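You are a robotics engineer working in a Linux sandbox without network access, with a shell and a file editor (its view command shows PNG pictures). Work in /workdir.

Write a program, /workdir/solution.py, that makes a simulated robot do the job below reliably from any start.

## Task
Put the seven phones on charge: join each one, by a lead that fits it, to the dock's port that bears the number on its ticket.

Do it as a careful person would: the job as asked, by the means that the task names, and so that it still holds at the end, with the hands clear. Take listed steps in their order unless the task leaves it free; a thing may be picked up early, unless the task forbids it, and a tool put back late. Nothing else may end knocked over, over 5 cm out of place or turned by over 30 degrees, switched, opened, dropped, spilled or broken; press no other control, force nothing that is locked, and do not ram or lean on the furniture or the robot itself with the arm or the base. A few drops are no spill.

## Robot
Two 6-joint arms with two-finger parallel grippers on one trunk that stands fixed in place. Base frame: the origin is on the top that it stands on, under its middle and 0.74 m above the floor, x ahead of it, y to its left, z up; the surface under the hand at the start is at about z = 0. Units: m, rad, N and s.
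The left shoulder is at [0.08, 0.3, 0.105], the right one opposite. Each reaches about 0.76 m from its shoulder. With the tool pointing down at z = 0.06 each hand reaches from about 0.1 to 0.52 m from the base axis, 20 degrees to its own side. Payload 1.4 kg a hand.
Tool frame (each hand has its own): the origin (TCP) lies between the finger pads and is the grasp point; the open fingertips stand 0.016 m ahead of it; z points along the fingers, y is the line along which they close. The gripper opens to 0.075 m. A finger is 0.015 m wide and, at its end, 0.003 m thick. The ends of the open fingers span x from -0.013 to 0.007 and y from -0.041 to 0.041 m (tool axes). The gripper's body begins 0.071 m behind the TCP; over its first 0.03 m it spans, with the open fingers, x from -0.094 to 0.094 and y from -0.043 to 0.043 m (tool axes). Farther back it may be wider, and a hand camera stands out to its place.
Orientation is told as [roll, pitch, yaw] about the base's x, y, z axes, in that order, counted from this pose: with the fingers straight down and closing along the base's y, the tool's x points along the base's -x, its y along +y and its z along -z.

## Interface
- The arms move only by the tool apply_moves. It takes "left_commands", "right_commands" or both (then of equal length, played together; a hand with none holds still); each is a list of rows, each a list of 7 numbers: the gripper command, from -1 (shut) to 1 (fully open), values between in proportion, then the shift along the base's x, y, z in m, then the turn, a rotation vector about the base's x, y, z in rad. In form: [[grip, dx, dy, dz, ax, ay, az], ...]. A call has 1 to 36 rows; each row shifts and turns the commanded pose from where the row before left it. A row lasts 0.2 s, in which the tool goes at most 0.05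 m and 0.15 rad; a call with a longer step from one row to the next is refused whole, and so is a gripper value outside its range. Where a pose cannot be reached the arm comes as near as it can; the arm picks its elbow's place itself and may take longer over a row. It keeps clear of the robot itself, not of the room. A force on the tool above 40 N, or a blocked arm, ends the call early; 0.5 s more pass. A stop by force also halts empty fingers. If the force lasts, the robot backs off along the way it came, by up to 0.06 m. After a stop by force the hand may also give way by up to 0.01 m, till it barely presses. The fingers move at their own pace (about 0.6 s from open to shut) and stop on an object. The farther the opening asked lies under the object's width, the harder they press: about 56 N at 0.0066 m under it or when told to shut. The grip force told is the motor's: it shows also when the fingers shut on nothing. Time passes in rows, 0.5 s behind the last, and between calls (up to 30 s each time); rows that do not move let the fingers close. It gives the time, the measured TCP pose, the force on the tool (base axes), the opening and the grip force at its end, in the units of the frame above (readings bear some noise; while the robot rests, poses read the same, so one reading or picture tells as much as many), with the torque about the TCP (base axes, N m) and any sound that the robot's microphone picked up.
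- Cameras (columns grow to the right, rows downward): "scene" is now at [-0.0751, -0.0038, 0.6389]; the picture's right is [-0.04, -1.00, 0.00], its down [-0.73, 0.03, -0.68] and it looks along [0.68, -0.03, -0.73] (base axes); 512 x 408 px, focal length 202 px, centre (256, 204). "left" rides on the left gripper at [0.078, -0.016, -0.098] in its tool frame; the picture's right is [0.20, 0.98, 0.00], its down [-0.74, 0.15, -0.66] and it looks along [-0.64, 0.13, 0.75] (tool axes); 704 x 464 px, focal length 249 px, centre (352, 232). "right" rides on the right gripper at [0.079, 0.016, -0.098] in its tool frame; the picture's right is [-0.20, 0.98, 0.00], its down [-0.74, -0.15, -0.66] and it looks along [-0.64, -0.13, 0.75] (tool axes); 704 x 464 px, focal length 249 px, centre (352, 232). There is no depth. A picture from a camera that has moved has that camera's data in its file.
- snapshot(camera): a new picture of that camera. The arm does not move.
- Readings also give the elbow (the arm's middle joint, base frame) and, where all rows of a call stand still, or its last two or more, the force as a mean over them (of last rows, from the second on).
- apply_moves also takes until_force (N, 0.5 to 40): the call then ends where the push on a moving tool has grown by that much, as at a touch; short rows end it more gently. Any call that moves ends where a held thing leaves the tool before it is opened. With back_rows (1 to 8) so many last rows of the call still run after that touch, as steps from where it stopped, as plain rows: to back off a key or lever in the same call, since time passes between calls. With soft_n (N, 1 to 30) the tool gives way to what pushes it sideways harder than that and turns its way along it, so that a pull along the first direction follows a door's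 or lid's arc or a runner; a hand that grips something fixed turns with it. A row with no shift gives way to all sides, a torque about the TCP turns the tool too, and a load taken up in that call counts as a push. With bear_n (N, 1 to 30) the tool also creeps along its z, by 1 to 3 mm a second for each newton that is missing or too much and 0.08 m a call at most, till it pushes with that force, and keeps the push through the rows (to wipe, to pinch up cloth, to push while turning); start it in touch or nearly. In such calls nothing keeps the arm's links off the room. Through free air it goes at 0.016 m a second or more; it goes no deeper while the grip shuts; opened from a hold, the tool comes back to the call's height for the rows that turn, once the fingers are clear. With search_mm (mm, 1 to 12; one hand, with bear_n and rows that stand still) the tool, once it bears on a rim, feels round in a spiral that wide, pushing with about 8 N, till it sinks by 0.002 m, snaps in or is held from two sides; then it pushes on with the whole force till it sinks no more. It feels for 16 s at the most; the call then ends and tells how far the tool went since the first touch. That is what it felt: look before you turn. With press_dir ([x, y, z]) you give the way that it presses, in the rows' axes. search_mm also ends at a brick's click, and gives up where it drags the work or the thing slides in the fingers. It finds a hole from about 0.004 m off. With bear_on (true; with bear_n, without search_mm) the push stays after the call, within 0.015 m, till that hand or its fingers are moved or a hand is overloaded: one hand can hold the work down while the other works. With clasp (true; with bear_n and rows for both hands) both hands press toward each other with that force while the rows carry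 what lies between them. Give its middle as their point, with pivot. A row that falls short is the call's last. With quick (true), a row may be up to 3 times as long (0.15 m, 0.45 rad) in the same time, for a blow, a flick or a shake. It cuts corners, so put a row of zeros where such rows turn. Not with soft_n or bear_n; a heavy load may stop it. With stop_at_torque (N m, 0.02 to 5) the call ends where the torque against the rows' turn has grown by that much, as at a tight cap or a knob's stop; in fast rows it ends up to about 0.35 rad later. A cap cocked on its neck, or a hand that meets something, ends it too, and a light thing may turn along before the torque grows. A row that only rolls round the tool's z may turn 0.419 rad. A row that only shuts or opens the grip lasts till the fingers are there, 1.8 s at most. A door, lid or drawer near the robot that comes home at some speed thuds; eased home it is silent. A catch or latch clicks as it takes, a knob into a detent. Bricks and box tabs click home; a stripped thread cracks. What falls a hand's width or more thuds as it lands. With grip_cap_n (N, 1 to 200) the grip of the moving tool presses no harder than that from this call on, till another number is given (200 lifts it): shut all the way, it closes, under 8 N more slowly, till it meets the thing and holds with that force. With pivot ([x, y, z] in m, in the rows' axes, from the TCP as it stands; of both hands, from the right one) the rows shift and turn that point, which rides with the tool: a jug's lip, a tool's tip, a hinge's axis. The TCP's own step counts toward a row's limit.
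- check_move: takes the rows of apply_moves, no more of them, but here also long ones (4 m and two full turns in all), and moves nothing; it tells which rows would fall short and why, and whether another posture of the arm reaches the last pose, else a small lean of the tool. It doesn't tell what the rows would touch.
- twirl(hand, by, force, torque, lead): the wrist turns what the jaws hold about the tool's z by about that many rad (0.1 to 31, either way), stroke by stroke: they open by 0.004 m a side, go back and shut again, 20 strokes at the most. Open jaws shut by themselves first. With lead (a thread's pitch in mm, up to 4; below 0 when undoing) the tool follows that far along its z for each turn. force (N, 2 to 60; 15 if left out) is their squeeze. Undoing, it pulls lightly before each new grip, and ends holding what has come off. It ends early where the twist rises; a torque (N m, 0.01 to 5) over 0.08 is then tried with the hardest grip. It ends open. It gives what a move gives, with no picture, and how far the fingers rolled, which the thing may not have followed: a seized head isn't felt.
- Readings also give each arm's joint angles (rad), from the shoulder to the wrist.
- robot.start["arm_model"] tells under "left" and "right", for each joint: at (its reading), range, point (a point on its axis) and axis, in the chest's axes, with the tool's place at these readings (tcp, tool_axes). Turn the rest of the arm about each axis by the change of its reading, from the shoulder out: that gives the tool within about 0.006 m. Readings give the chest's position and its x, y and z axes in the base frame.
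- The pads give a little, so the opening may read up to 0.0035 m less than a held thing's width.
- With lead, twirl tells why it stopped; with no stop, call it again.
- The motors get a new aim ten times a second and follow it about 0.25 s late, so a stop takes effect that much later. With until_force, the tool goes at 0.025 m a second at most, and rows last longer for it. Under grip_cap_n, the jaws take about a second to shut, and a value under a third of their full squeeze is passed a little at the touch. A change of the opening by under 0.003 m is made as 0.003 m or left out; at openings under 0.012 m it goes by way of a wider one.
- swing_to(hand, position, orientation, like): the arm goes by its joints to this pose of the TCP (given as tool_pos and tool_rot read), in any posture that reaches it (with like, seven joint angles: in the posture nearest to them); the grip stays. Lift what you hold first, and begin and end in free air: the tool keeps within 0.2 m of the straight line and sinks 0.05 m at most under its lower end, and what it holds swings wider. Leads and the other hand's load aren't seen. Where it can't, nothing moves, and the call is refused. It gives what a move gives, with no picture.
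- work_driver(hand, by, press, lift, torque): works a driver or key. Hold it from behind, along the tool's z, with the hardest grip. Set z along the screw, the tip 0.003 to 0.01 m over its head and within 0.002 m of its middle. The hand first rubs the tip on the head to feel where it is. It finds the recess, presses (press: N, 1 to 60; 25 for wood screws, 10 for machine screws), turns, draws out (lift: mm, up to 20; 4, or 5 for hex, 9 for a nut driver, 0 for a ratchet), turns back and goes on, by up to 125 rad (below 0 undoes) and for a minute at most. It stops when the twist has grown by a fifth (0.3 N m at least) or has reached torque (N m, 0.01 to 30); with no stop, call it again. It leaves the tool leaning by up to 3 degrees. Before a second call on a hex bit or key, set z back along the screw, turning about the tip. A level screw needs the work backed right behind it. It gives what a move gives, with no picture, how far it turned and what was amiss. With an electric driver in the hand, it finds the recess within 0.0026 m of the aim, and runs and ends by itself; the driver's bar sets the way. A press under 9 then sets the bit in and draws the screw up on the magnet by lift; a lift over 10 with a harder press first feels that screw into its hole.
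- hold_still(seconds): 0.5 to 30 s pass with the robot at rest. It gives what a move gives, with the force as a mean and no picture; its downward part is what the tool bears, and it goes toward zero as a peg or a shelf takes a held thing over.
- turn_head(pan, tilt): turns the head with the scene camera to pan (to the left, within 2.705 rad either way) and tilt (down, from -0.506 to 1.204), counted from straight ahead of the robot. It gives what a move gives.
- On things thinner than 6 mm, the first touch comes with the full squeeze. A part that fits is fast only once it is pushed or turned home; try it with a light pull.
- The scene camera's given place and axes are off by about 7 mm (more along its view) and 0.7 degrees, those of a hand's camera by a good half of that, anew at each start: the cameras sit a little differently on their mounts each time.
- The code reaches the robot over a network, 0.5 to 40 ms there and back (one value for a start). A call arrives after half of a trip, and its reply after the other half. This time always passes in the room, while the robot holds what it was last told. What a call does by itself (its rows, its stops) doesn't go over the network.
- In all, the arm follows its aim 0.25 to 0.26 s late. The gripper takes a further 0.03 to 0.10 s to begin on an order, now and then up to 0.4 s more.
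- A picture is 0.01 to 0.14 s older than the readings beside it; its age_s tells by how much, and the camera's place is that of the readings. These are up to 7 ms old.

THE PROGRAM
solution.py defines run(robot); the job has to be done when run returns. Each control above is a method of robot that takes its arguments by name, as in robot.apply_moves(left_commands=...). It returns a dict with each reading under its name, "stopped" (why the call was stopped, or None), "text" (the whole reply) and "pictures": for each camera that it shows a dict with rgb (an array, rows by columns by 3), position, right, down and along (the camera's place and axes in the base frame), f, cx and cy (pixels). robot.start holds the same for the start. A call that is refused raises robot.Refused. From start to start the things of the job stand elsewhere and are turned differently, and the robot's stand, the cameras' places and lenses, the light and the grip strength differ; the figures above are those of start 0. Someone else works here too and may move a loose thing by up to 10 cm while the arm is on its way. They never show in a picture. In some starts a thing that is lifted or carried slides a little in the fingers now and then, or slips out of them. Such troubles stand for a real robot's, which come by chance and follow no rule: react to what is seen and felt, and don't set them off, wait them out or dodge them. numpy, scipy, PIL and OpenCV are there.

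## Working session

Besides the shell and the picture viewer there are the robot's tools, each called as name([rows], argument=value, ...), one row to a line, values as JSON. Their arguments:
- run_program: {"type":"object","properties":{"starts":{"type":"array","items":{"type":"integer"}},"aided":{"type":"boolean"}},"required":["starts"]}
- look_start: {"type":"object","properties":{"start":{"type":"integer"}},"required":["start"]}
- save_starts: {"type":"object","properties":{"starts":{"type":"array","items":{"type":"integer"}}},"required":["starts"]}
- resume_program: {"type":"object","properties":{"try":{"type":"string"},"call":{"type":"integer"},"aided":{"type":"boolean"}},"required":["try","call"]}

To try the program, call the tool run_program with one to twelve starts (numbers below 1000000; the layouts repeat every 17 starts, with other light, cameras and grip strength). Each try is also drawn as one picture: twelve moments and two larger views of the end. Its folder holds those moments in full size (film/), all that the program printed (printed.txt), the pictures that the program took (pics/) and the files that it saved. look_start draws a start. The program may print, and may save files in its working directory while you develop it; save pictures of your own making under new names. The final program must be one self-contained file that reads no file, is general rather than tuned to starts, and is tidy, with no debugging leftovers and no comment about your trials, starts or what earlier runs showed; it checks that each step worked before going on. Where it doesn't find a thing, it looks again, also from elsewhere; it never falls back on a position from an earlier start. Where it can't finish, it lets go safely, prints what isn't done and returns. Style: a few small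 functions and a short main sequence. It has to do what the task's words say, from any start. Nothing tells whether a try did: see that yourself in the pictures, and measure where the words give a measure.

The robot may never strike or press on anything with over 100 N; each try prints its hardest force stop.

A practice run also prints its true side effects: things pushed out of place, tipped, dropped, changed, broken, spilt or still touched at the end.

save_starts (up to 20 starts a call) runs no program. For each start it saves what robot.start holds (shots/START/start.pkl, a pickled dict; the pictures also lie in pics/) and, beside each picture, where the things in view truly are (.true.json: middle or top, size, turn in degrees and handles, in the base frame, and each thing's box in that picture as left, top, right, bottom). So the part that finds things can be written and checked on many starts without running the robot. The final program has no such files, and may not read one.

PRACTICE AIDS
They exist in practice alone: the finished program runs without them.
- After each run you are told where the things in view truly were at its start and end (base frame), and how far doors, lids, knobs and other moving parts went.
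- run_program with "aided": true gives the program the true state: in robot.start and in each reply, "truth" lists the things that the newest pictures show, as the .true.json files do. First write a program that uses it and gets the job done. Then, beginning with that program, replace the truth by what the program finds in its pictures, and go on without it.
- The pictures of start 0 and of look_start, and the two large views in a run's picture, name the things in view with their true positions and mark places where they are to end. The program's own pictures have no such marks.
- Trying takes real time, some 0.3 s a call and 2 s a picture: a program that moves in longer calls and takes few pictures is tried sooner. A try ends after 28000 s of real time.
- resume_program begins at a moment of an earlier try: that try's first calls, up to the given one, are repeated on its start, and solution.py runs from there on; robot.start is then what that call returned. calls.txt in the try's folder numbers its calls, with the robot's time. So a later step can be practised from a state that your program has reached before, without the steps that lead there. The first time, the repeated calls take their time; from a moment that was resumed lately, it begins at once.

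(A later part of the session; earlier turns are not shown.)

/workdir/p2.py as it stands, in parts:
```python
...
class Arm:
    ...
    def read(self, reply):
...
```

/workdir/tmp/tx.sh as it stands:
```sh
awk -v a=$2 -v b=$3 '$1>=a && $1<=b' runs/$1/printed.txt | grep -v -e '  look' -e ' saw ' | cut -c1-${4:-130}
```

View /workdir/tmp/a.png

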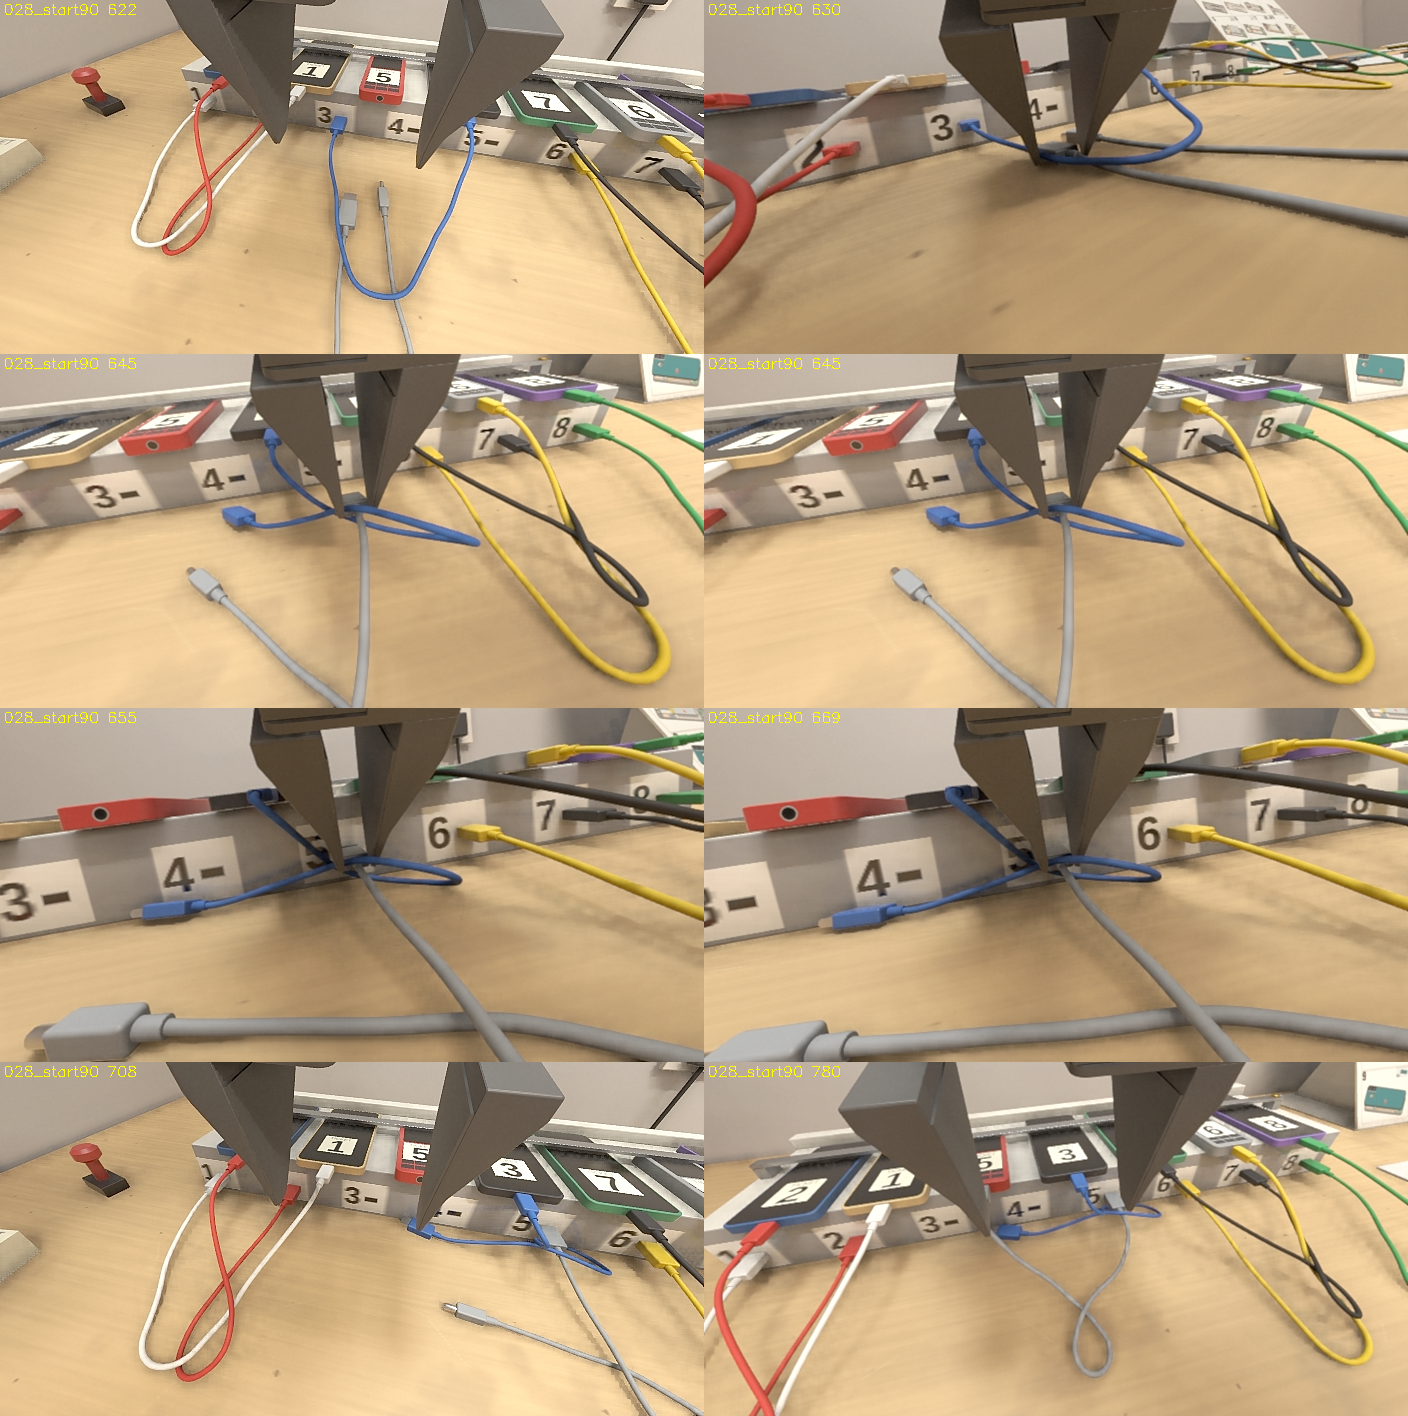

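```bash
cd /workdir; cat > tmp/rm.py <<'EOF'
import glob,re,sys
import numpy as np
E=[]
for d in sorted(glob.glob('runs/02[678]_*')):
    t=open(d+'/printed.txt').read()
    parts=t.split(' == ')
    for prev,part in zip(parts,parts[1:]):
        m=re.search(r'drawback (\S+) room (\S+)\n(\d+)',prev[-90:]); h=part.split('\n')[0]
        if m and 'True' in h:
            dn=re.findall(r'down \[(.*?)\]',part)
            yaw=float(h.split("',")[1].split(',')[0]); 
            if dn: E.append([*map(float,dn[0].split()[:3]),'left' in h, abs(yaw)>0])
            if int(m.group(2))<=6 or h.startswith('grey wide try'): print(d[-2:],m.group(3),'room',m.group(2),h[:75].replace('to [0 -44 0]','').replace("'",''),dn[0].split()[:3],re.search(r'width (\S+)',part).group(1),'SEATED' in part,'pop' if 'heard: pop' in part else '')
E=np.array(E)
for s in (0,1):
    e=E[E[:,3]==s]; print(s,len(e),e.mean(0).round(1),e.std(0).round(1),np.percentile(e[:,1],[2,10,50,90,98]))
EOF
python tmp/rm.py
```

```text
51 376 room 3 green wide try 0 [-126 -246 105] to [0 -308 0] q0.71 (right, -0.4, 0.72,  ['6.2', '0.7', '6.3'] 0.0 False 
51 649 room 4 blue slim try 0 [-66 -156 -47] to [-13 0 0] q0.83 (right, 0.4, 0.72, 16,  ['2.2', '0.8', '4.9'] 0.011 True pop
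51 858 room 5 grey wide try 0 [-59 91 -5]  q1.04 (left, 0.4, 0.72, 20, True ['-0.8', '-0.8', '2.7'] 0.0148 True 
52 273 room 4 black slim try 0 [-108 -95 0] to [-13 -88 0] q1.28 (right, 0.4, 0.72, 16, ['2.4', '1.3', '5.6'] 0.0113 True 
52 630 room 3 blue slim try 0 [-52 -154 -45] to [-13 0 0] q1.03 (right, 0, 0.72, 19, Tr ['2.3', '1.4', '5.2'] 0.011 True pop
52 908 room 27 grey wide try 0 [-129 82 30]  q1.37 (right, 0, 0.72, 23, True ['-0.5', '1.2', '3.3'] 0.0148 False 
52 1035 room 15 grey wide try 1 [-105 69 22]  q1.32 (right, 0, 0.72, 20, True ['1.4', '3.1', '7.6'] 0.0148 False 
52 1182 room 31 grey wide try 2 [-105 86 0]  q1.38 (right, 0, 0.72, 23, True) ['-0.1', '-0.3', '3.3'] 0.0148 True pop
52 1353 room 6 blue slim try 1 [-13 4 23] to [-13 0 0] q1.10 (right, -0.4, 0.72, 16, Tru ['2.6', '2.1', '5.4'] 0.0113 False pop
53 164 room 3 red slim try 0 [-80 108 -17] to [-13 264 0] q1.30 (left, 0, 0.72, 19, Tru ['1.9', '-1.8', '5.8'] 0.0112 True 
53 597 room 3 grey wide try 1 [-80 47 -7]  q0.95 (right, 0, 0.72, 23, True) ['-0.2', '0.9', '6.8'] 0.0147 False 
53 619 room 5 grey wide try 2 [-65 46 -2]  q1.25 (right, 0.4, 0.72, 20, Tru ['3.', '3.5', '11.9'] 0.0 False 
53 638 room 10 grey wide try 3 [-59 49 7]  q1.25 (right, 0, 0.72, 23, True) ['1.7', '1.2', '5.7'] 0.0148 True 
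54 603 room 17 grey wide try 0 [-68 88 -2]  q1.28 (left, 0, 0.72, 23, True) ['1.5', '-0.7', '3.4'] 0.0147 True 
55 597 room 12 grey wide try 0 [-51 96 -13]  q1.32 (left, 0, 0.72, 23, True) ['1.1', '-0.4', '3.1'] 0.0147 True 
58 847 room 3 grey wide try 0 [-95 94 -8]  q1.13 (right, 0.4, 0.72, 20, Tru ['1.3', '2.8', '6.1'] 0.0146 False 
58 869 room 20 grey wide try 1 [-66 86 0]  q1.19 (right, 0, 0.72, 23, True) ['-0.1', '2.1', '3.5'] 0.0146 True 
58 1205 room 2 blue slim try 4 [-78 22 0] to [-13 0 0] q0.81 (right, -0.4, 0.72, 16, Tru ['0.9', '0.5', '3.2'] 0.0059 False 
60 125 room 5 red wide try 0 [-102 162 -30] to [0 220 0] q0.92 (left, 0, 0.72, 23, True ['1.6', '-2.2', '3.9'] 0.0148 True 
60 303 room 3 yellow wide park 0 [-100 -87 23] to [0 -132 0] q1.20 (right, 0.4, 0.72, 2 ['3.2', '0.8', '6.3'] 0.0146 False 
60 1168 room 3 grey wide try 0 [-104 64 -23]  q0.95 (right, 0.4, 0.72, 20, T ['1.7', '2.4', '5.9'] 0.0151 False 
60 1280 room 14 grey wide try 1 [-61 46 -2]  q1.22 (right, 0, 0.72, 20, True) ['1.3', '3.9', '5.1'] 0.0148 True 
62 577 room 2 blue slim try 0 [-78 -135 163] to [-13 0 0] q0.88 (right, 3.1, 0.72, 16,  ['2.5', '0.2', '6.2'] 0.011 False 
62 635 room 5 blue slim try 1 [-166 61 120] to [-13 0 0] q0.44 (right, -0.4, 0.72, 16,  ['-0.7', '0.7', '4.7'] 0.0 False 
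62 685 room 3 blue slim try 2 [-99 -61 -45] to [-13 0 0] q0.79 (right, 0, 0.72, 19, Tru ['0.7', '0.6', '3.9'] 0.0 False 
62 728 room 3 blue slim try 4 [-112 -76 -52] to [-13 0 0] q0.86 (left, 0.4, 0.72, 16, T ['3.', '-1.7', '7.3'] 0.0 False 
62 750 room 17 grey wide try 0 [-63 83 -5]  q1.33 (left, 0, 0.72, 23, True) ['0.3', '-1.3', '3.1'] 0.0149 True 
62 891 room 3 blue slim try 7 [-111 -84 -38] to [-13 0 0] q1.22 (right, 0, 0.72, 19, Tr ['3.9', '0.', '6.8'] 0.011 False 
63 682 room 29 grey wide try 0 [-68 88 0]  q1.23 (left, 0, 0.72, 23, True) ['-0.5', '-0.8', '3.4'] 0.0146 True 
63 804 room 4 blue slim try 2 [-60 -27 -22] to [-13 0 0] q1.00 (right, 0, 0.72, 19, Tru ['1.6', '2.2', '2.7'] 0.0059 False 
63 828 room 2 blue slim try 3 [-66 -22 -35] to [-13 0 0] q1.09 (right, 0, 0.72, 19, Tru ['1.', '0.6', '3.3'] 0.0059 False 
63 852 room 6 blue slim try 4 [-65 -17 -28] to [-13 0 0] q1.00 (right, 0, 0.72, 19, Tru ['-0.3', '1.4', '3.3'] 0.0062 False 
64 536 room 4 blue wide try 0 [-73 -10 65] to [0 132 0] q0.73 (left, -0.4, 0.72, 20, Tr ['3.3', '-1.7', '9.6'] 0.0146 False 
64 658 room 26 grey wide try 0 [-64 87 -2]  q1.18 (left, 0, 0.72, 23, True) ['0.3', '-0.4', '3.'] 0.0149 True 
65 80 room 3 red wide try 0 [-140 176 13] to [0 220 0] q1.26 (left, 0.4, 0.72, 20, Tru ['2.', '-0.9', '10.7'] 0.0146 False 
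65 810 room 9 grey wide try 0 [-71 83 -53]  q1.15 (left, 0, 0.72, 23, True) ['0.7', '0.1', '3.9'] 0.0148 True 
67 81 room 5 red wide try 0 [-24 216 -28] to [0 220 0] q0.98 (left, 0, 0.72, 23, True) ['-0.', '0.8', '2.9'] 0.0146 True 
67 516 room 3 blue wide try 0 [-100 39 2] to [0 132 0] q1.38 (left, 0, 0.72, 23, True) ['-0.1', '-1.', '6.4'] 0.0149 False 
67 612 room 27 grey wide try 0 [-18 88 5]  q1.17 (left, 0, 0.72, 23, True) ['0.5', '-0.2', '2.9'] 0.0149 True 
68 473 room 6 black wide try 0 [-113 3 5] to [0 -220 0] q1.32 (right, 0, 0.72, 23, True ['-0.4', '1.4', '3.6'] 0.0 False 
68 649 room 13 grey wide try 0 [-61 90 -7]  q1.02 (left, 0, 0.72, 23, True) ['-0.2', '-0.9', '3.3'] 0.0147 True 
68 997 room 3 blue wide try 2 [-203 89 127] to [0 132 0] q1.23 (right, -0.4, 0.72, 20,  ['2.', '3.2', '5.6'] 0.0147 True 
68 1062 room 5 grey round try 4 [-62 141 155] to [-13 88 0] q0.93 (left, 3.1, 0.72, 16,  ['4.2', '-0.8', '5.6'] 0.0081 False 
69 60 room 5 white wide try 0 [-68 346 -28] to [0 308 0] q0.96 (left, 0, 0.72, 23, Tru ['0.1', '0.6', '3.2'] 0.0146 True 
69 373 room 2 black slim try 0 [-108 -95 0] to [-13 -88 0] q1.28 (right, 0, 0.72, 19, T ['2.2', '1.4', '5.4'] 0.0112 True 
69 775 room 26 grey wide try 0 [-129 83 30]  q1.39 (right, 0, 0.72, 23, True ['-0.4', '1.8', '4.5'] 0.0148 True 
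69 837 room 6 grey round try 0 [-91 47 80] to [-13 88 0] q0.95 (right, -0.4, 0.72, 16,  ['2.9', '1.5', '3.4'] 0.008 True 
69 1175 room 4 blue slim try 4 [-74 11 50] to [-13 0 0] q0.98 (right, 0.4, 0.45, 16, Tru ['4.6', '0.7', '6.8'] 0.0 False 
69 1196 room 4 blue slim try 5 [-95 33 58] to [-13 0 0] q1.18 (right, 0.4, 0.72, 16, Tru ['2.9', '1.', '10.'] 0.0061 False 
69 1223 room 5 blue slim try 6 [-91 35 65] to [-13 0 0] q0.95 (right, 0.4, 0.72, 16, Tru ['1.', '1.', '6.1'] 0.0063 False 
74 29 room 4 white wide try 0 [-127 215 2] to [0 308 0] q0.95 (left, 0.4, 0.72, 20, Tr ['1.5', '-0.7', '4.9'] 0.0147 True 
74 657 room 4 blue wide try 0 [-70 66 13] to [0 132 0] q1.29 (left, 0, 0.72, 23, True) ['0.5', '-0.', '6.'] 0.0148 True 
74 705 room 28 grey wide try 0 [-30 74 -5]  q1.24 (right, 0, 0.72, 23, True) ['-0.9', '0.3', '2.8'] 0.0147 True 
75 644 room 3 grey wide try 0 [-95 94 -8]  q1.13 (right, 0.4, 0.72, 20, Tru ['0.7', '5.2', '3.9'] 0.0148 True 
76 604 room 4 grey wide try 0 [-96 99 10]  q0.82 (left, 0.4, 0.72, 20, True ['-0.1', '-0.1', '3.7'] 0.0149 True 
77 275 room 6 yellow round park 0 [-118 -137 -10] to [-13 -176 0] q1.29 (right, 0, 0.72 ['0.5', '0.2', '3.5'] 0.0081 False 
77 293 room 3 yellow wide park 0 [-99 -85 23] to [0 -132 0] q1.20 (right, -0.4, 0.72, 2 ['2.7', '1.1', '5.9'] 0.0147 False 
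77 374 room 6 yellow wide try 0 [-75 -177 -50] to [0 -132 0] q0.89 (right, 0, 0.72, 23, ['0.5', '1.', '3.1'] 0.015 True 
77 1018 room 4 grey wide try 0 [-68 96 -13]  q1.24 (right, -0.4, 0.72, 20, T ['0.9', '1.4', '3.7'] 0.0147 True 
77 1165 room 6 grey round try 3 [-81 17 -38] to [-13 88 0] q0.74 (right, 0, 0.72, 19, Tr ['0.8', '-0.3', '8.3'] 0.0078 True 
79 707 room 2 grey wide try 0 [-64 86 -2]  q1.02 (left, 0, 0.72, 23, True) ['3.1', '-2.', '3.8'] 0.0146 False 
79 724 room 10 grey wide try 1 [-95 94 2]  q1.14 (left, 0, 0.72, 23, True) ['-0.1', '-0.8', '3.9'] 0.0148 True 
79 989 room 2 blue slim try 10 [-90 -125 -21] to [-13 0 0] q0.90 (right, 0.4, 0.72, 16, ['2.1', '1.7', '6.6'] 0.0062 False 
80 487 room 4 grey wide park 0 [-93 43 -2]  q0.89 (right, -0.4, 0.72, 20, T ['-0.2', '0.5', '4.7'] 0.015 False 
80 654 room 3 grey wide try 3 [-82 148 62]  q1.06 (left, -0.4, 0.72, 20, Tr ['1.9', '-1.4', '5.5'] 0.015 True 
81 517 room 3 blue wide park 0 [-71 -6 62] to [0 132 0] q0.81 (left, -0.4, 0.72, 20, Tr ['0.4', '-1.1', '10.1'] 0.0 False 
81 534 room 3 blue wide park 0 [-61 -3 53] to [0 132 0] q0.98 (left, 0, 0.72, 23, True) ['-0.2', '-0.6', '9.8'] 0.0148 False 
81 713 room 14 grey wide try 0 [-103 94 8]  q1.20 (left, 0, 0.72, 23, True) ['0.5', '-0.8', '3.5'] 0.0148 True 
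82 78 room 3 red wide try 0 [-140 176 13] to [0 220 0] q1.33 (left, 0.4, 0.72, 20, Tru ['0.8', '0.', '6.4'] 0.0147 True 
82 815 room 11 grey wide try 0 [-66 88 -17]  q1.24 (left, 0, 0.72, 23, True) ['1.3', '-0.7', '3.'] 0.0147 True 
82 954 room 39 grey wide try 1 [-33 -44 -17]  q1.13 (right, 0.4, 0.72, 20, T ['-0.7', '0.8', '3.1'] 0.0147 True 
82 1039 room 6 grey round try 4 [-73 50 15] to [-13 88 0] q0.76 (left, 0.4, 0.72, 16, Tr ['0.4', '0.3', '5.6'] 0.0 False 
83 466 room 3 black wide try 0 [-37 -35 15] to [0 -220 0] q1.29 (right, -0.4, 0.72, 20, ['1.4', '1.2', '5.5'] 0.0011 False 
83 709 room 9 grey wide try 0 [-60 91 -7]  q0.96 (left, 0, 0.72, 23, True) ['-0.8', '-2.1', '3.4'] 0.0146 True 
84 97 room 6 red wide try 0 [-25 216 -30] to [0 220 0] q0.96 (left, 0, 0.72, 23, True) ['0.7', '1.7', '2.6'] 0.0146 True 
84 140 room 6 red slim park 0 [-24 189 -10] to [-13 264 0] q0.97 (left, 0, 0.72, 19, Tr ['2.', '-0.9', '2.5'] 0.011 False 
84 541 room 3 blue wide try 0 [-100 39 2] to [0 132 0] q1.42 (left, 0, 0.72, 23, True) ['0.1', '-0.8', '6.'] 0.0149 False 
84 599 room 26 grey wide try 0 [-47 92 13]  q1.24 (left, 0, 0.72, 23, True) ['0.', '-0.5', '3.2'] 0.0149 True 
85 455 room 3 green wide try 1 [-109 -271 -43] to [0 -308 0] q0.82 (right, 0.4, 0.72, 2 ['5.4', '2.3', '4.9'] 0.0147 True 
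85 523 room 4 green slim try 0 [-65 -323 -65] to [-13 -264 0] q1.06 (right, 0, 0.72, 19 ['2.9', '0.9', '8.'] 0.011 False 
85 838 room 14 grey wide try 0 [-47 98 -2]  q1.24 (left, 0, 0.72, 23, True) ['1.', '-1.3', '3.1'] 0.015 True 
86 356 room 3 black wide park 0 [-126 25 30] to [0 -220 0] q1.26 (right, -0.4, 0.72, 20 ['2.', '2.4', '6.3'] 0.0149 False 
86 730 room 3 grey wide try 0 [-129 82 28]  q0.98 (right, -0.4, 0.72, 20, T ['0.4', '2.', '6.6'] 0.0146 False 
86 752 room 25 grey wide try 1 [-60 69 0]  q1.35 (right, 0, 0.72, 23, True) ['1.4', '1.9', '2.7'] 0.0146 True 
87 380 room 5 red slim try 0 [-94 103 -45] to [-13 264 0] q1.12 (left, 0, 0.72, 19, Tru ['2.1', '0.8', '3.1'] 0.0128 False 
87 879 room 5 blue wide try 0 [-69 55 25] to [0 132 0] q1.25 (left, 0, 0.72, 23, True) ['1.', '-1.5', '3.7'] 0.0147 True 
87 917 room 17 grey wide try 0 [-63 90 2]  q1.12 (left, 0, 0.72, 23, True) ['0.1', '-0.2', '3.5'] 0.0147 True 
88 154 room 5 red slim try 0 [-127 140 -32] to [-13 264 0] q1.35 (left, 0, 0.72, 19, Tr ['5.8', '-1.1', '5.1'] 0.0 False 
88 595 room 17 grey wide try 0 [-33 93 -32]  q1.30 (left, 0, 0.72, 23, True) ['1.8', '0.3', '2.9'] 0.015 True 
89 626 room 10 grey wide try 0 [-51 96 -13]  q1.22 (left, 0, 0.72, 23, True) ['0.9', '-1.2', '3.3'] 0.0148 True 
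90 622 room 4 grey wide try 0 [-102 100 5]  q1.08 (right, -0.4, 0.72, 20, T ['0.3', '3.3', '5.1'] 0.0148 True pop
94 305 room 3 yellow wide park 0 [-101 -84 22] to [0 -132 0] q1.23 (right, -0.4, 0.72,  ['3.7', '2.', '5.6'] 0.0148 False 
94 386 room 4 yellow wide try 0 [-74 -179 -52] to [0 -132 0] q0.74 (right, 0, 0.72, 23, ['1.', '0.6', '3.'] 0.0148 True 
94 936 room 6 grey wide try 0 [-66 94 -13]  q1.23 (right, 0, 0.72, 23, True ['0.4', '1.3', '2.9'] 0.0148 True 
95 292 room 4 yellow round try 0 [-84 -222 -37] to [-13 -176 0] q1.23 (right, 0, 0.72,  ['0.4', '1.', '4.'] 0.0079 True 
95 588 room 23 grey wide try 0 [-32 69 -5]  q1.31 (left, 0, 0.72, 23, True) ['0.2', '0.6', '3.'] 0.0148 True 
96 609 room 6 grey wide try 0 [-65 96 -10]  q1.08 (left, 0, 0.72, 23, True) ['1.7', '-1.5', '3.5'] 0.0147 True 
97 521 room 6 grey wide park 0 [-95 42 -2]  q1.33 (right, 0, 0.72, 23, True ['0.1', '1.8', '6.8'] 0.0147 False 
97 604 room 3 blue wide try 0 [-42 84 -5] to [0 132 0] q1.34 (left, 0.4, 0.72, 20, True ['2.8', '-2.9', '4.8'] 0.0147 True 
97 651 room 4 grey wide try 0 [-45 158 43]  q0.86 (left, 0, 0.72, 23, True) ['1.', '-2.7', '3.2'] 0.0147 True 
98 129 room 6 white slim try 0 [-22 227 -25] to [-13 176 0] q1.15 (left, 0, 0.72, 19, T ['2.', '0.7', '5.8'] 0.0113 True 
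98 478 room 3 blue wide park 0 [-75 -9 62] to [0 132 0] q0.89 (left, -0.4, 0.72, 20, Tr ['0.6', '-0.5', '9.3'] 0.0145 False 
98 676 room 21 grey wide try 0 [-98 113 22]  q1.37 (left, 0, 0.72, 23, True) ['-0.8', '0.3', '3.8'] 0.0148 True 
99 80 room 3 red wide try 0 [-141 176 13] to [0 220 0] q1.34 (left, 0, 0.72, 23, True) ['1.9', '-0.5', '5.9'] 0.0148 False 
99 498 room 4 green wide try 1 [-60 -276 2] to [0 -308 0] q0.71 (right, 0, 0.72, 23, Tr ['1.5', '1.9', '3.6'] 0.0148 True 
99 804 room 14 grey wide try 0 [-66 85 -17]  q1.29 (left, 0, 0.72, 23, True) ['1.3', '-1.4', '2.9'] 0.0148 False 
99 836 room 7 grey wide try 1 [-75 71 -30]  q1.22 (left, 0, 0.72, 20, True) ['4.5', '-2.7', '7.3'] 0.0148 True 
0 411 [0.7 0.6 3.6 0.  0.1] [1.2 1.  1.4 0.  0.3] [-1.2  -0.5   0.5   1.8   3.08]
1 381 [ 0.6 -0.4  3.5  1.   0.1] [1.  0.9 1.2 0.  0.3] [-2.2 -1.4 -0.4  0.8  1.2]
```

```bash
cd /workdir; bash tmp/tx.sh 028_start94 386 446 125 | grep -v 'look\|saw\|lag'; bash tmp/tx.sh 028_start94 550 596 125 | grep -v 'look\|saw\|lag'
```

```text
386 537s   drawback 0.9 room 4
386 537s == yellow wide try 0 [-74 -179 -52] to [0 -132 0] q0.74 ('right', 0, 0.72, 23, True)
393 550s   down [1. 0.6 3. -0.2 -0.2 -0.1]
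395 551s   held [17.2 -0.1 -30.2 0.2 41.7 -0.1] width 0.0148 tip z 0.0032
398 555s   nose 1.0 width 0.0148 true None
402 559s    go 2 [-13.5 2. -0.3 -0.3 -0.3 0.6] true [-12.8 2.4 -0.8 0. 7. 0.] [-1.7 0.4 0.3]
404 561s    go 1 [-5.9 0.4 1.2 0.2 -0.3 0.2] true [-4.8 0.4 1.2 0. 7. 0.] [-3.2 -1. -0.7]
404 561s   peck [-0. 0.] (0, 0)
406 564s    go 14 [-0. 0.3 0.8 -0.1 0.4 0.3] true [0.2 0.4 0.2 0. 7. 0.] [-2.6 1. 0.5]
408 566s    go 40 [1.5 0.2 0.8 -0.2 0.1 0.3] true [2.2 0.4 0.2 0. 7. 0.] [-5.2 0.5 0.7]
410 567s    go 66 [2. 0.2 0.7 -0.3 0.1 0.3] true [2.2 0.4 0.2 0. 7. 0.] [-11.2 -1.9 -4.8]
412 569s    go 85 [2.2 0.1 0.6 -0.4 0. 0.4] true [2.2 0.4 0.2 0. 7. 0.] [-13.1 -1.9 -1.1]
413 570s !! right stopped in row 3 (right hand): the arm was blocked; the commanded pose is now the measured one
414 570s    go 105 [1.9 0.1 0.8 -0.6 0.4 0.4] true [3.2 0.4 0.2 0. 7. 0.] [2.2 1.5 -2.7]
414 570s   outcome stopped
416 573s    go 2 [-9.1 -0.7 1.8 0. -0.5 -0.5] true [-8.8 0.1 1.5 0.1 6. -1.] [-1.6 0.8 -1.1]
418 575s    go 4 [-4.9 -0.4 0.8 0.1 -0. -0.1] true [-4.8 0.4 0.2 0. 7. 0.] [-2.3 0.3 -0.3]
420 577s    go 3 [-6.5 -0.9 -0.5 0. 0.2 -0.1] true [-5.8 -0.6 -0.8 0. 7. 0.] [-2.5 -0.8 -0.6]
420 577s   peck [-0. 0.] (0, 0)
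422 580s    go 10 [0.6 0. 0.7 -0.1 0.4 0.2] true [1.2 0.4 0.2 0. 7. 0.] [-0.3 0. 2.5]
424 582s    go 37 [1.8 -0.1 0.7 -0.1 0.3 0.3] true [2.2 0.4 0.2 0. 7. 0.] [-8.4 -0.5 1.4]
426 583s    go 62 [2.6 -0.1 0.5 -0.3 0.3 0.4] true [3.2 0.4 0.2 0. 7. 0.] [-12.3 -1.5 0.4]
428 585s    go 82 [2.8 0. 0.5 -0.4 0.4 0.4] true [3.2 0.4 0.2 0. 7. 0.] [-13. -1.1 2.]
429 586s !! right stopped in row 3 (right hand): the arm was blocked; the commanded pose is now the measured one
430 586s    go 102 [2.1 0. 0.6 -0.4 0.8 0.4] true [3.2 0.4 0.2 0. 7. 0.] [3.1 0.5 -2.6]
430 586s   outcome stopped
432 589s    go 3 [-11.7 1. -0.2 -0.3 -0.2 0.2] true [-10.8 1.4 -0.5 0. 6. 0.] [-1.5 0.9 0.7]
434 591s    go 4 [-6.2 -0.2 1.4 0.2 -0.1 0.1] true [-5.8 0.4 1.2 0. 7. 0.] [-2.8 -0.7 -2.]
434 591s   peck [-0. 0.] (0, 0)
436 594s    go 10 [0.7 0.3 0.6 0.2 0.5 0.1] true [1.2 0.4 0.2 0. 7. 0.] [-3.6 0.5 1.5]
438 596s    go 37 [1.6 0.3 0.6 0.1 0.4 0.2] true [2.2 0.4 0.2 0. 7. 0.] [-8.5 -1.5 -0.4]
440 597s    go 62 [1.9 0.1 0.6 -0. 0.4 0.2] true [2.2 0.4 0.2 0. 7. 0.] [-11.6 -0.8 0.2]
442 599s    go 81 [2.6 0. 0.5 -0.2 0.5 0.2] true [3.2 0.4 0.2 0. 7. 0.] [-14. -0.4 -0.5]
443 600s !! right stopped in row 3 (right hand): the arm was blocked; the commanded pose is now the measured one
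444 600s    go 102 [2.1 0.1 0.6 -0.4 0.7 0.2] true [3.2 0.4 0.2 0. 7. 0.] [2.3 0.7 -2.]
444 600s   outcome stopped
446 603s    go 1 [-13.4 0. -1.3 -0.3 0.3 -0.] true [-12.8 0.4 -1.8 0. 7. 0.] [-1.6 -0.1 -0.6]
550 699s    go 3 [-6.6 -0.4 0.1 0.1 -0.1 0.1] true [-5.8 0.4 -0.8 0. 7. 0.] [-1.7 1.1 -0.7]
550 699s   peck [-0. 0.] (0, 0)
552 702s    go 11 [0.5 -0.2 0.9 0. 0.3 0.1] true [1.2 0.4 0.2 0. 7. 0.] [-4. -1.2 -0.5]
554 703s    go 37 [1.8 -0.1 0.9 -0.1 0.2 0.1] true [2.2 0.4 0.2 0. 7. 0.] [-6.2 -1. -0.9]
556 705s    go 63 [2.1 -0. 0.8 -0.2 0.2 0.1] true [2.2 0.4 0.2 0. 7. 0.] [-12.6 -0.4 -0.2]
558 706s    go 82 [2.9 -0. 0.7 -0.1 0.1 -0.] true [3.2 0.4 0.2 0. 7. 0.] [-13.8 -0.8 0.7]
560 708s    go 99 [3. -0.1 0.8 -0.1 0.1 -0.1] true [3.2 0.4 0.2 0. 7. 0.] [-14.9 0. -1.7]
562 708s    go 103 [3.4 -0. 0.6 -0.1 0. -0.1] true [4.2 0.4 0.2 0. 7. 0.] [-18.6 -0.8 1.5]
564 709s    go 106 [4.1 -0. 0.5 -0. -0. -0.] true [4.2 0.4 0.2 0. 7. 0.] [-25. -1.5 4.5]
565 711s !! right stopped in row 2 (right hand): the arm was blocked; the commanded pose is now the measured one
566 711s    go 113 [3.2 0. 0.8 0. 0.5 0.2] true [4.2 0.4 0.2 0. 7. 0.] [0.7 0.4 -2.4]
566 711s   outcome stopped
568 714s    go 3 [-11.5 1. 1.1 0.1 -0.2 -0.] true [-10.8 1.4 0.2 0. 7. 0.] [-3.2 -0.7 -0.8]
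570 716s    go 2 [-7. -0.6 -0.6 0.1 0.2 -0.1] true [-6.8 0.4 -0.8 0. 7. 0.] [-1.7 0.4 0.1]
570 716s   peck [-0. 0.] (0, 0)
572 718s    go 11 [0.5 -0.3 0.9 -0.1 0.4 0.1] true [1.1 0.4 -0.1 0. 8. 0.] [-2.9 0. 1.2]
574 720s    go 37 [1.8 -0.1 1. -0.2 0.3 0.2] true [2.1 0.4 -0.1 0. 8. 0.] [-7.3 0.3 0.4]
576 722s    go 63 [2.6 -0.1 0.8 -0. 0.3 -0.] true [3.1 0.4 -0.1 0. 8. 0.] [-12.1 -1.1 0.9]
578 723s    go 82 [2.9 -0.1 0.8 -0. 0.2 -0.] true [3.1 0.4 -0.1 0. 8. 0.] [-11.3 -0.5 3.6]
580 724s    go 98 [3.3 -0.1 0.8 0. 0.3 -0.1] true [3.1 0.4 -0.1 0. 8. 0.] [-16.7 0. -3.5]
582 725s    go 102 [3.6 -0.1 0.7 -0. 0.3 -0.1] true [4.1 0.4 -0.1 0. 8. 0.] [-19.2 -0.2 4.1]
584 726s    go 106 [4.2 -0.1 0.6 -0. 0.2 -0.1] true [4.1 0.4 -0.1 0. 8. 0.] [-22.8 -2.5 6.2]
586 727s    go 109 [4. -0.1 0.7 0.1 0.3 -0.1] true [4.1 0.4 -0.1 0. 8. 0.] [-19.4 -1.1 -0.8]
588 731s    go 9 [3.7 0. 0.7 -0. 0.5 0.1] true [4.2 0.4 0.2 0. 7. 0.] [-4.4 -0.2 -1.4]
588 731s   outcome bound
588 731s   peck [-0. 0.] (0, 0.17)
590 735s    go 10 [0.5 -0.4 1.2 -0. 0.5 0.2] true [1.1 0.4 -0.1 0. 8. 0.] [-4.4 -0.6 1.2]
592 736s    go 37 [1.7 -0.4 1.1 -0.1 0.3 0.2] true [2.1 0.4 -0.1 0. 8. 0.] [-7.7 -1.3 0.4]
594 739s    go 62 [5. -0.1 1.1 -0.2 -6.1 0.] true [5.3 0.4 -0. 0. 1. 0.] [-7.2 -0.5 0.7]
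595 740s !! right heard: snap
596 740s    go 81 [8.4 -0. 0.9 -0.2 -6.5 -0.1] true [9.3 0.4 -0. 0. 1. 0.] [-15.7 -0.7 1.4]
```

```bash
cd /workdir; cat > tmp/blk.py <<'EOF'
import glob,re,sys
from collections import Counter
c=Counter(); s=Counter()
for d in sorted(glob.glob('runs/02[78]_*')):
    t=open(d+'/printed.txt').read()
    for m in re.finditer(r'peck \[.*?\] \((.*?)\)(.*?)outcome (\w+)',t,re.S):
        b=m.group(2)
        if 'blocked' in b: c[b.split('blocked')[0].count(' go '), m.group(3)]+=1
        elif 'snap' in b: s[b.split('snap')[0].count(' go ')]+=1
print(sorted(c.items())); print(sorted(s.items()))
EOF
python tmp/blk.py
```

```text
[((3, 'bound'), 3), ((3, 'missed'), 1), ((4, 'bound'), 5), ((4, 'home'), 22), ((4, 'missed'), 8), ((4, 'stopped'), 9), ((5, 'home'), 1), ((7, 'bound'), 2), ((7, 'stopped'), 5)]
[(3, 34), (4, 204), (5, 74), (6, 4), (7, 1), (9, 1)]
```

```bash
cd /workdir; ls; wc -l p1.py p2.py; cat build.sh; cat dev/trail.py; cat dev/ed.py
```

```text
build.sh
dev
p1.py
p2.py
pics
runs
shots
solution.py
start0
tmp
  462 p1.py
  808 p2.py
 1270 total
cd /workdir
if [ "$1" = final ]; then cat p1.py p2.py | grep -v '# dev$' > solution.py; else cat p1.py p2.py dev/trail.py > solution.py; fi
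python -c "import solution"


import os, sys, pickle, time  # dev
sys.path.insert(0, '/workdir/dev')
from rec import Rec
np.set_printoptions(suppress=True, linewidth=220, precision=1)
G = {}
def recorded(robot):
    G['r'] = Rec(robot); G['f'] = open('views.pkl', 'wb'); G['t'] = 0; G['d'] = []
    return G['r']
def note(*a):
    if 'r' not in G: return
    print(G['r'].n, f"{G['t']:.0f}s", *[' '.join(str(x).split()).replace('[ ', '[').replace(' ]', ']') if isinstance(x, np.ndarray) else x for x in a], flush=True)
def show(d): return np.r_[d[:3] * 1000, np.degrees(d[3:])]
def flat(T): return np.rint(np.r_[T[:2, 3] * 1000, np.degrees(heading(T))]).astype(int)
def keep(arm, view):
    if 'f' in G: pickle.dump((G['r'].n, arm.side, view.angles, view.camera, arm.mount, arm.width, arm.bias), G['f']); G['f'].flush()
def focus(plug): G['plug'] = plug
def truth_of(colour, wide):
    for t in G['r'].last.get('truth') or []:
        w = t['name'].split()
        if w[-1] == 'plug' and w[0] == colour and (w[1] == 'wide') == wide:
            k = KINDS[w[1]]
            return pose(t['centre'], (0, 0, np.radians(t['yaw'] + 90))) @ pose(turn=(0, np.radians(90 - t['tilt']), 0)) @ shift((k.length - k.pin) / 2)
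def true_dock(): return shift(0.4582, np.median(G['d'] or [0]))
def off(seen):
    T = truth_of(seen.colour, seen.kind == 'wide') if 'r' in G else None
    if T is None: return ''
    if 'plug' not in G: G['d'].append(T[1, 3] - seen.pose[1, 3])
    d = inv(T) @ true_dock() @ seen.pose
    return np.r_[d[:2, 3] * 1000, np.degrees(heading(d))]
def true_gap(mouth):
    p = G['plug']; T = truth_of(p.colour, p.kind == 'wide')
    return None if T is None else show(gap(inv(true_dock()) @ T @ shift(KINDS[p.kind].pin), mouth))
def restore(robot, d, n):
    import re
    robot = recorded(robot); first = pickle.load(open(f'/workdir/runs/{d}/log.pkl', 'rb'))[2]
    for p in first['pictures'].values(): p['rgb'] = cv2.imdecode(p['png'], 1)[..., ::-1]
    robot.start = first; job = Job(robot); r = robot.hold_still(seconds=0.5)
    for arm in job.arms: arm.read(r)
    text = open(f'/workdir/runs/{d}/printed.txt').read()
    x, y, a = map(float, re.search(r'dock \[(.*?)\]', text).group(1).split()); job.dock.pose = pose((x * MM, y * MM, 0), (0, 0, 0.025 * round(np.radians(a) / 0.025)))
    job.dock.kinds = ['slim', 'slim', 'round', 'slim', 'slim', 'round', 'slim']; job.ports = PORT_Y[[1, 0, 4, 2, 6, 5, 7]]
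    G['d'] = [round((y + 10) / 100) * 0.1 - 0.0103]
    with open(f'/workdir/runs/{d}/views.pkl', 'rb') as f:
        while True:
            try: r = pickle.load(f)
            except Exception: break
            if r[0] <= n:
                arm = job.arms[r[1] == 'right']; arm.mount, arm.bias = r[4], r[6]; arm.doubt = np.diag([0.005] * 6 + [0.002] * 3) ** 2
    for arm in job.arms: arm.opening = 0 if arm.width < 0.016 else arm.width
    h = [l for l in text.split('\n') if ' held ' in l and int(l.split()[0]) <= n]
    if h:
        v = np.array(re.search(r'\[(.*?)\]', h[-1]).group(1).split(), float); G['held'] = DOWN @ pose(v[:3] * (MM, 0, MM), (0, np.radians(v[4]), 0))
    return robot, job
BUDGET = 2000
def force_now(arm): return np.array(G['F'][arm.side + '_wrist_force'])
def true_held(arm, held):
    p = G['plug']; T = truth_of(p.colour, p.kind == 'wide')
    return None if T is None else show(gap(inv(arm.tool() @ held) @ inv(true_dock()) @ T, np.eye(4)))
def extra(r):
    G['F'] = r; G['t'] = r['t']
    return [] if r['t'] == 0 else [l for l in r['text'].split('\n') if not l.startswith(('t:', 'left_', 'right_', 'chest', 'head', 'left joints', 'right joints', 'stops so'))]

def probe(t, plug):
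    y = 0.016 if plug.kind == 'wide' else 0.013
    slow = [t.at(x, y) for x in MM * np.array([-20, -6, -4, -3, -2, -1, 0, 1, 2])]
    fast = [t.at(x, y) for x in MM * np.array([-20, -3, 0, 2])]
    s = t.strain(0.012, 0, 0); out = []
    t.go(t.at(-0.02, y), t.at(-0.006, y))
    out.append(t.go(t.at(-0.026, y), t.at(-0.006, y)))
    out.append(t.go(*slow))
    out.append(t.go(slow[-1] + s))
    out.append(t.go(*fast, fast[-1] + s))
    note('  probe', plug.kind, t.arm.side, *[show(o - (0, y, 0, 0, 0, 0))[[0, 1, 2, 4]] for o in out])
    t.go(t.at(-0.026), t.at(-0.006))

def hook(job): pass
class Ed:
    def __init__(s,f): s.f='/workdir/'+f; s.s=open(s.f).read()
    def __enter__(s): return s
    def __exit__(s,e,*a):
        if e is None: open(s.f,'w').write(s.s)
    def rep(s,a,b):
        assert s.s.count(a)==1,(s.s.count(a),a)
        s.s=s.s.replace(a,b)
    def cut(s,a,b,new):
        i=s.s.index(a); j=s.s.index(b,i) if b else len(s.s); s.s=s.s[:i]+new+s.s[j:]
```

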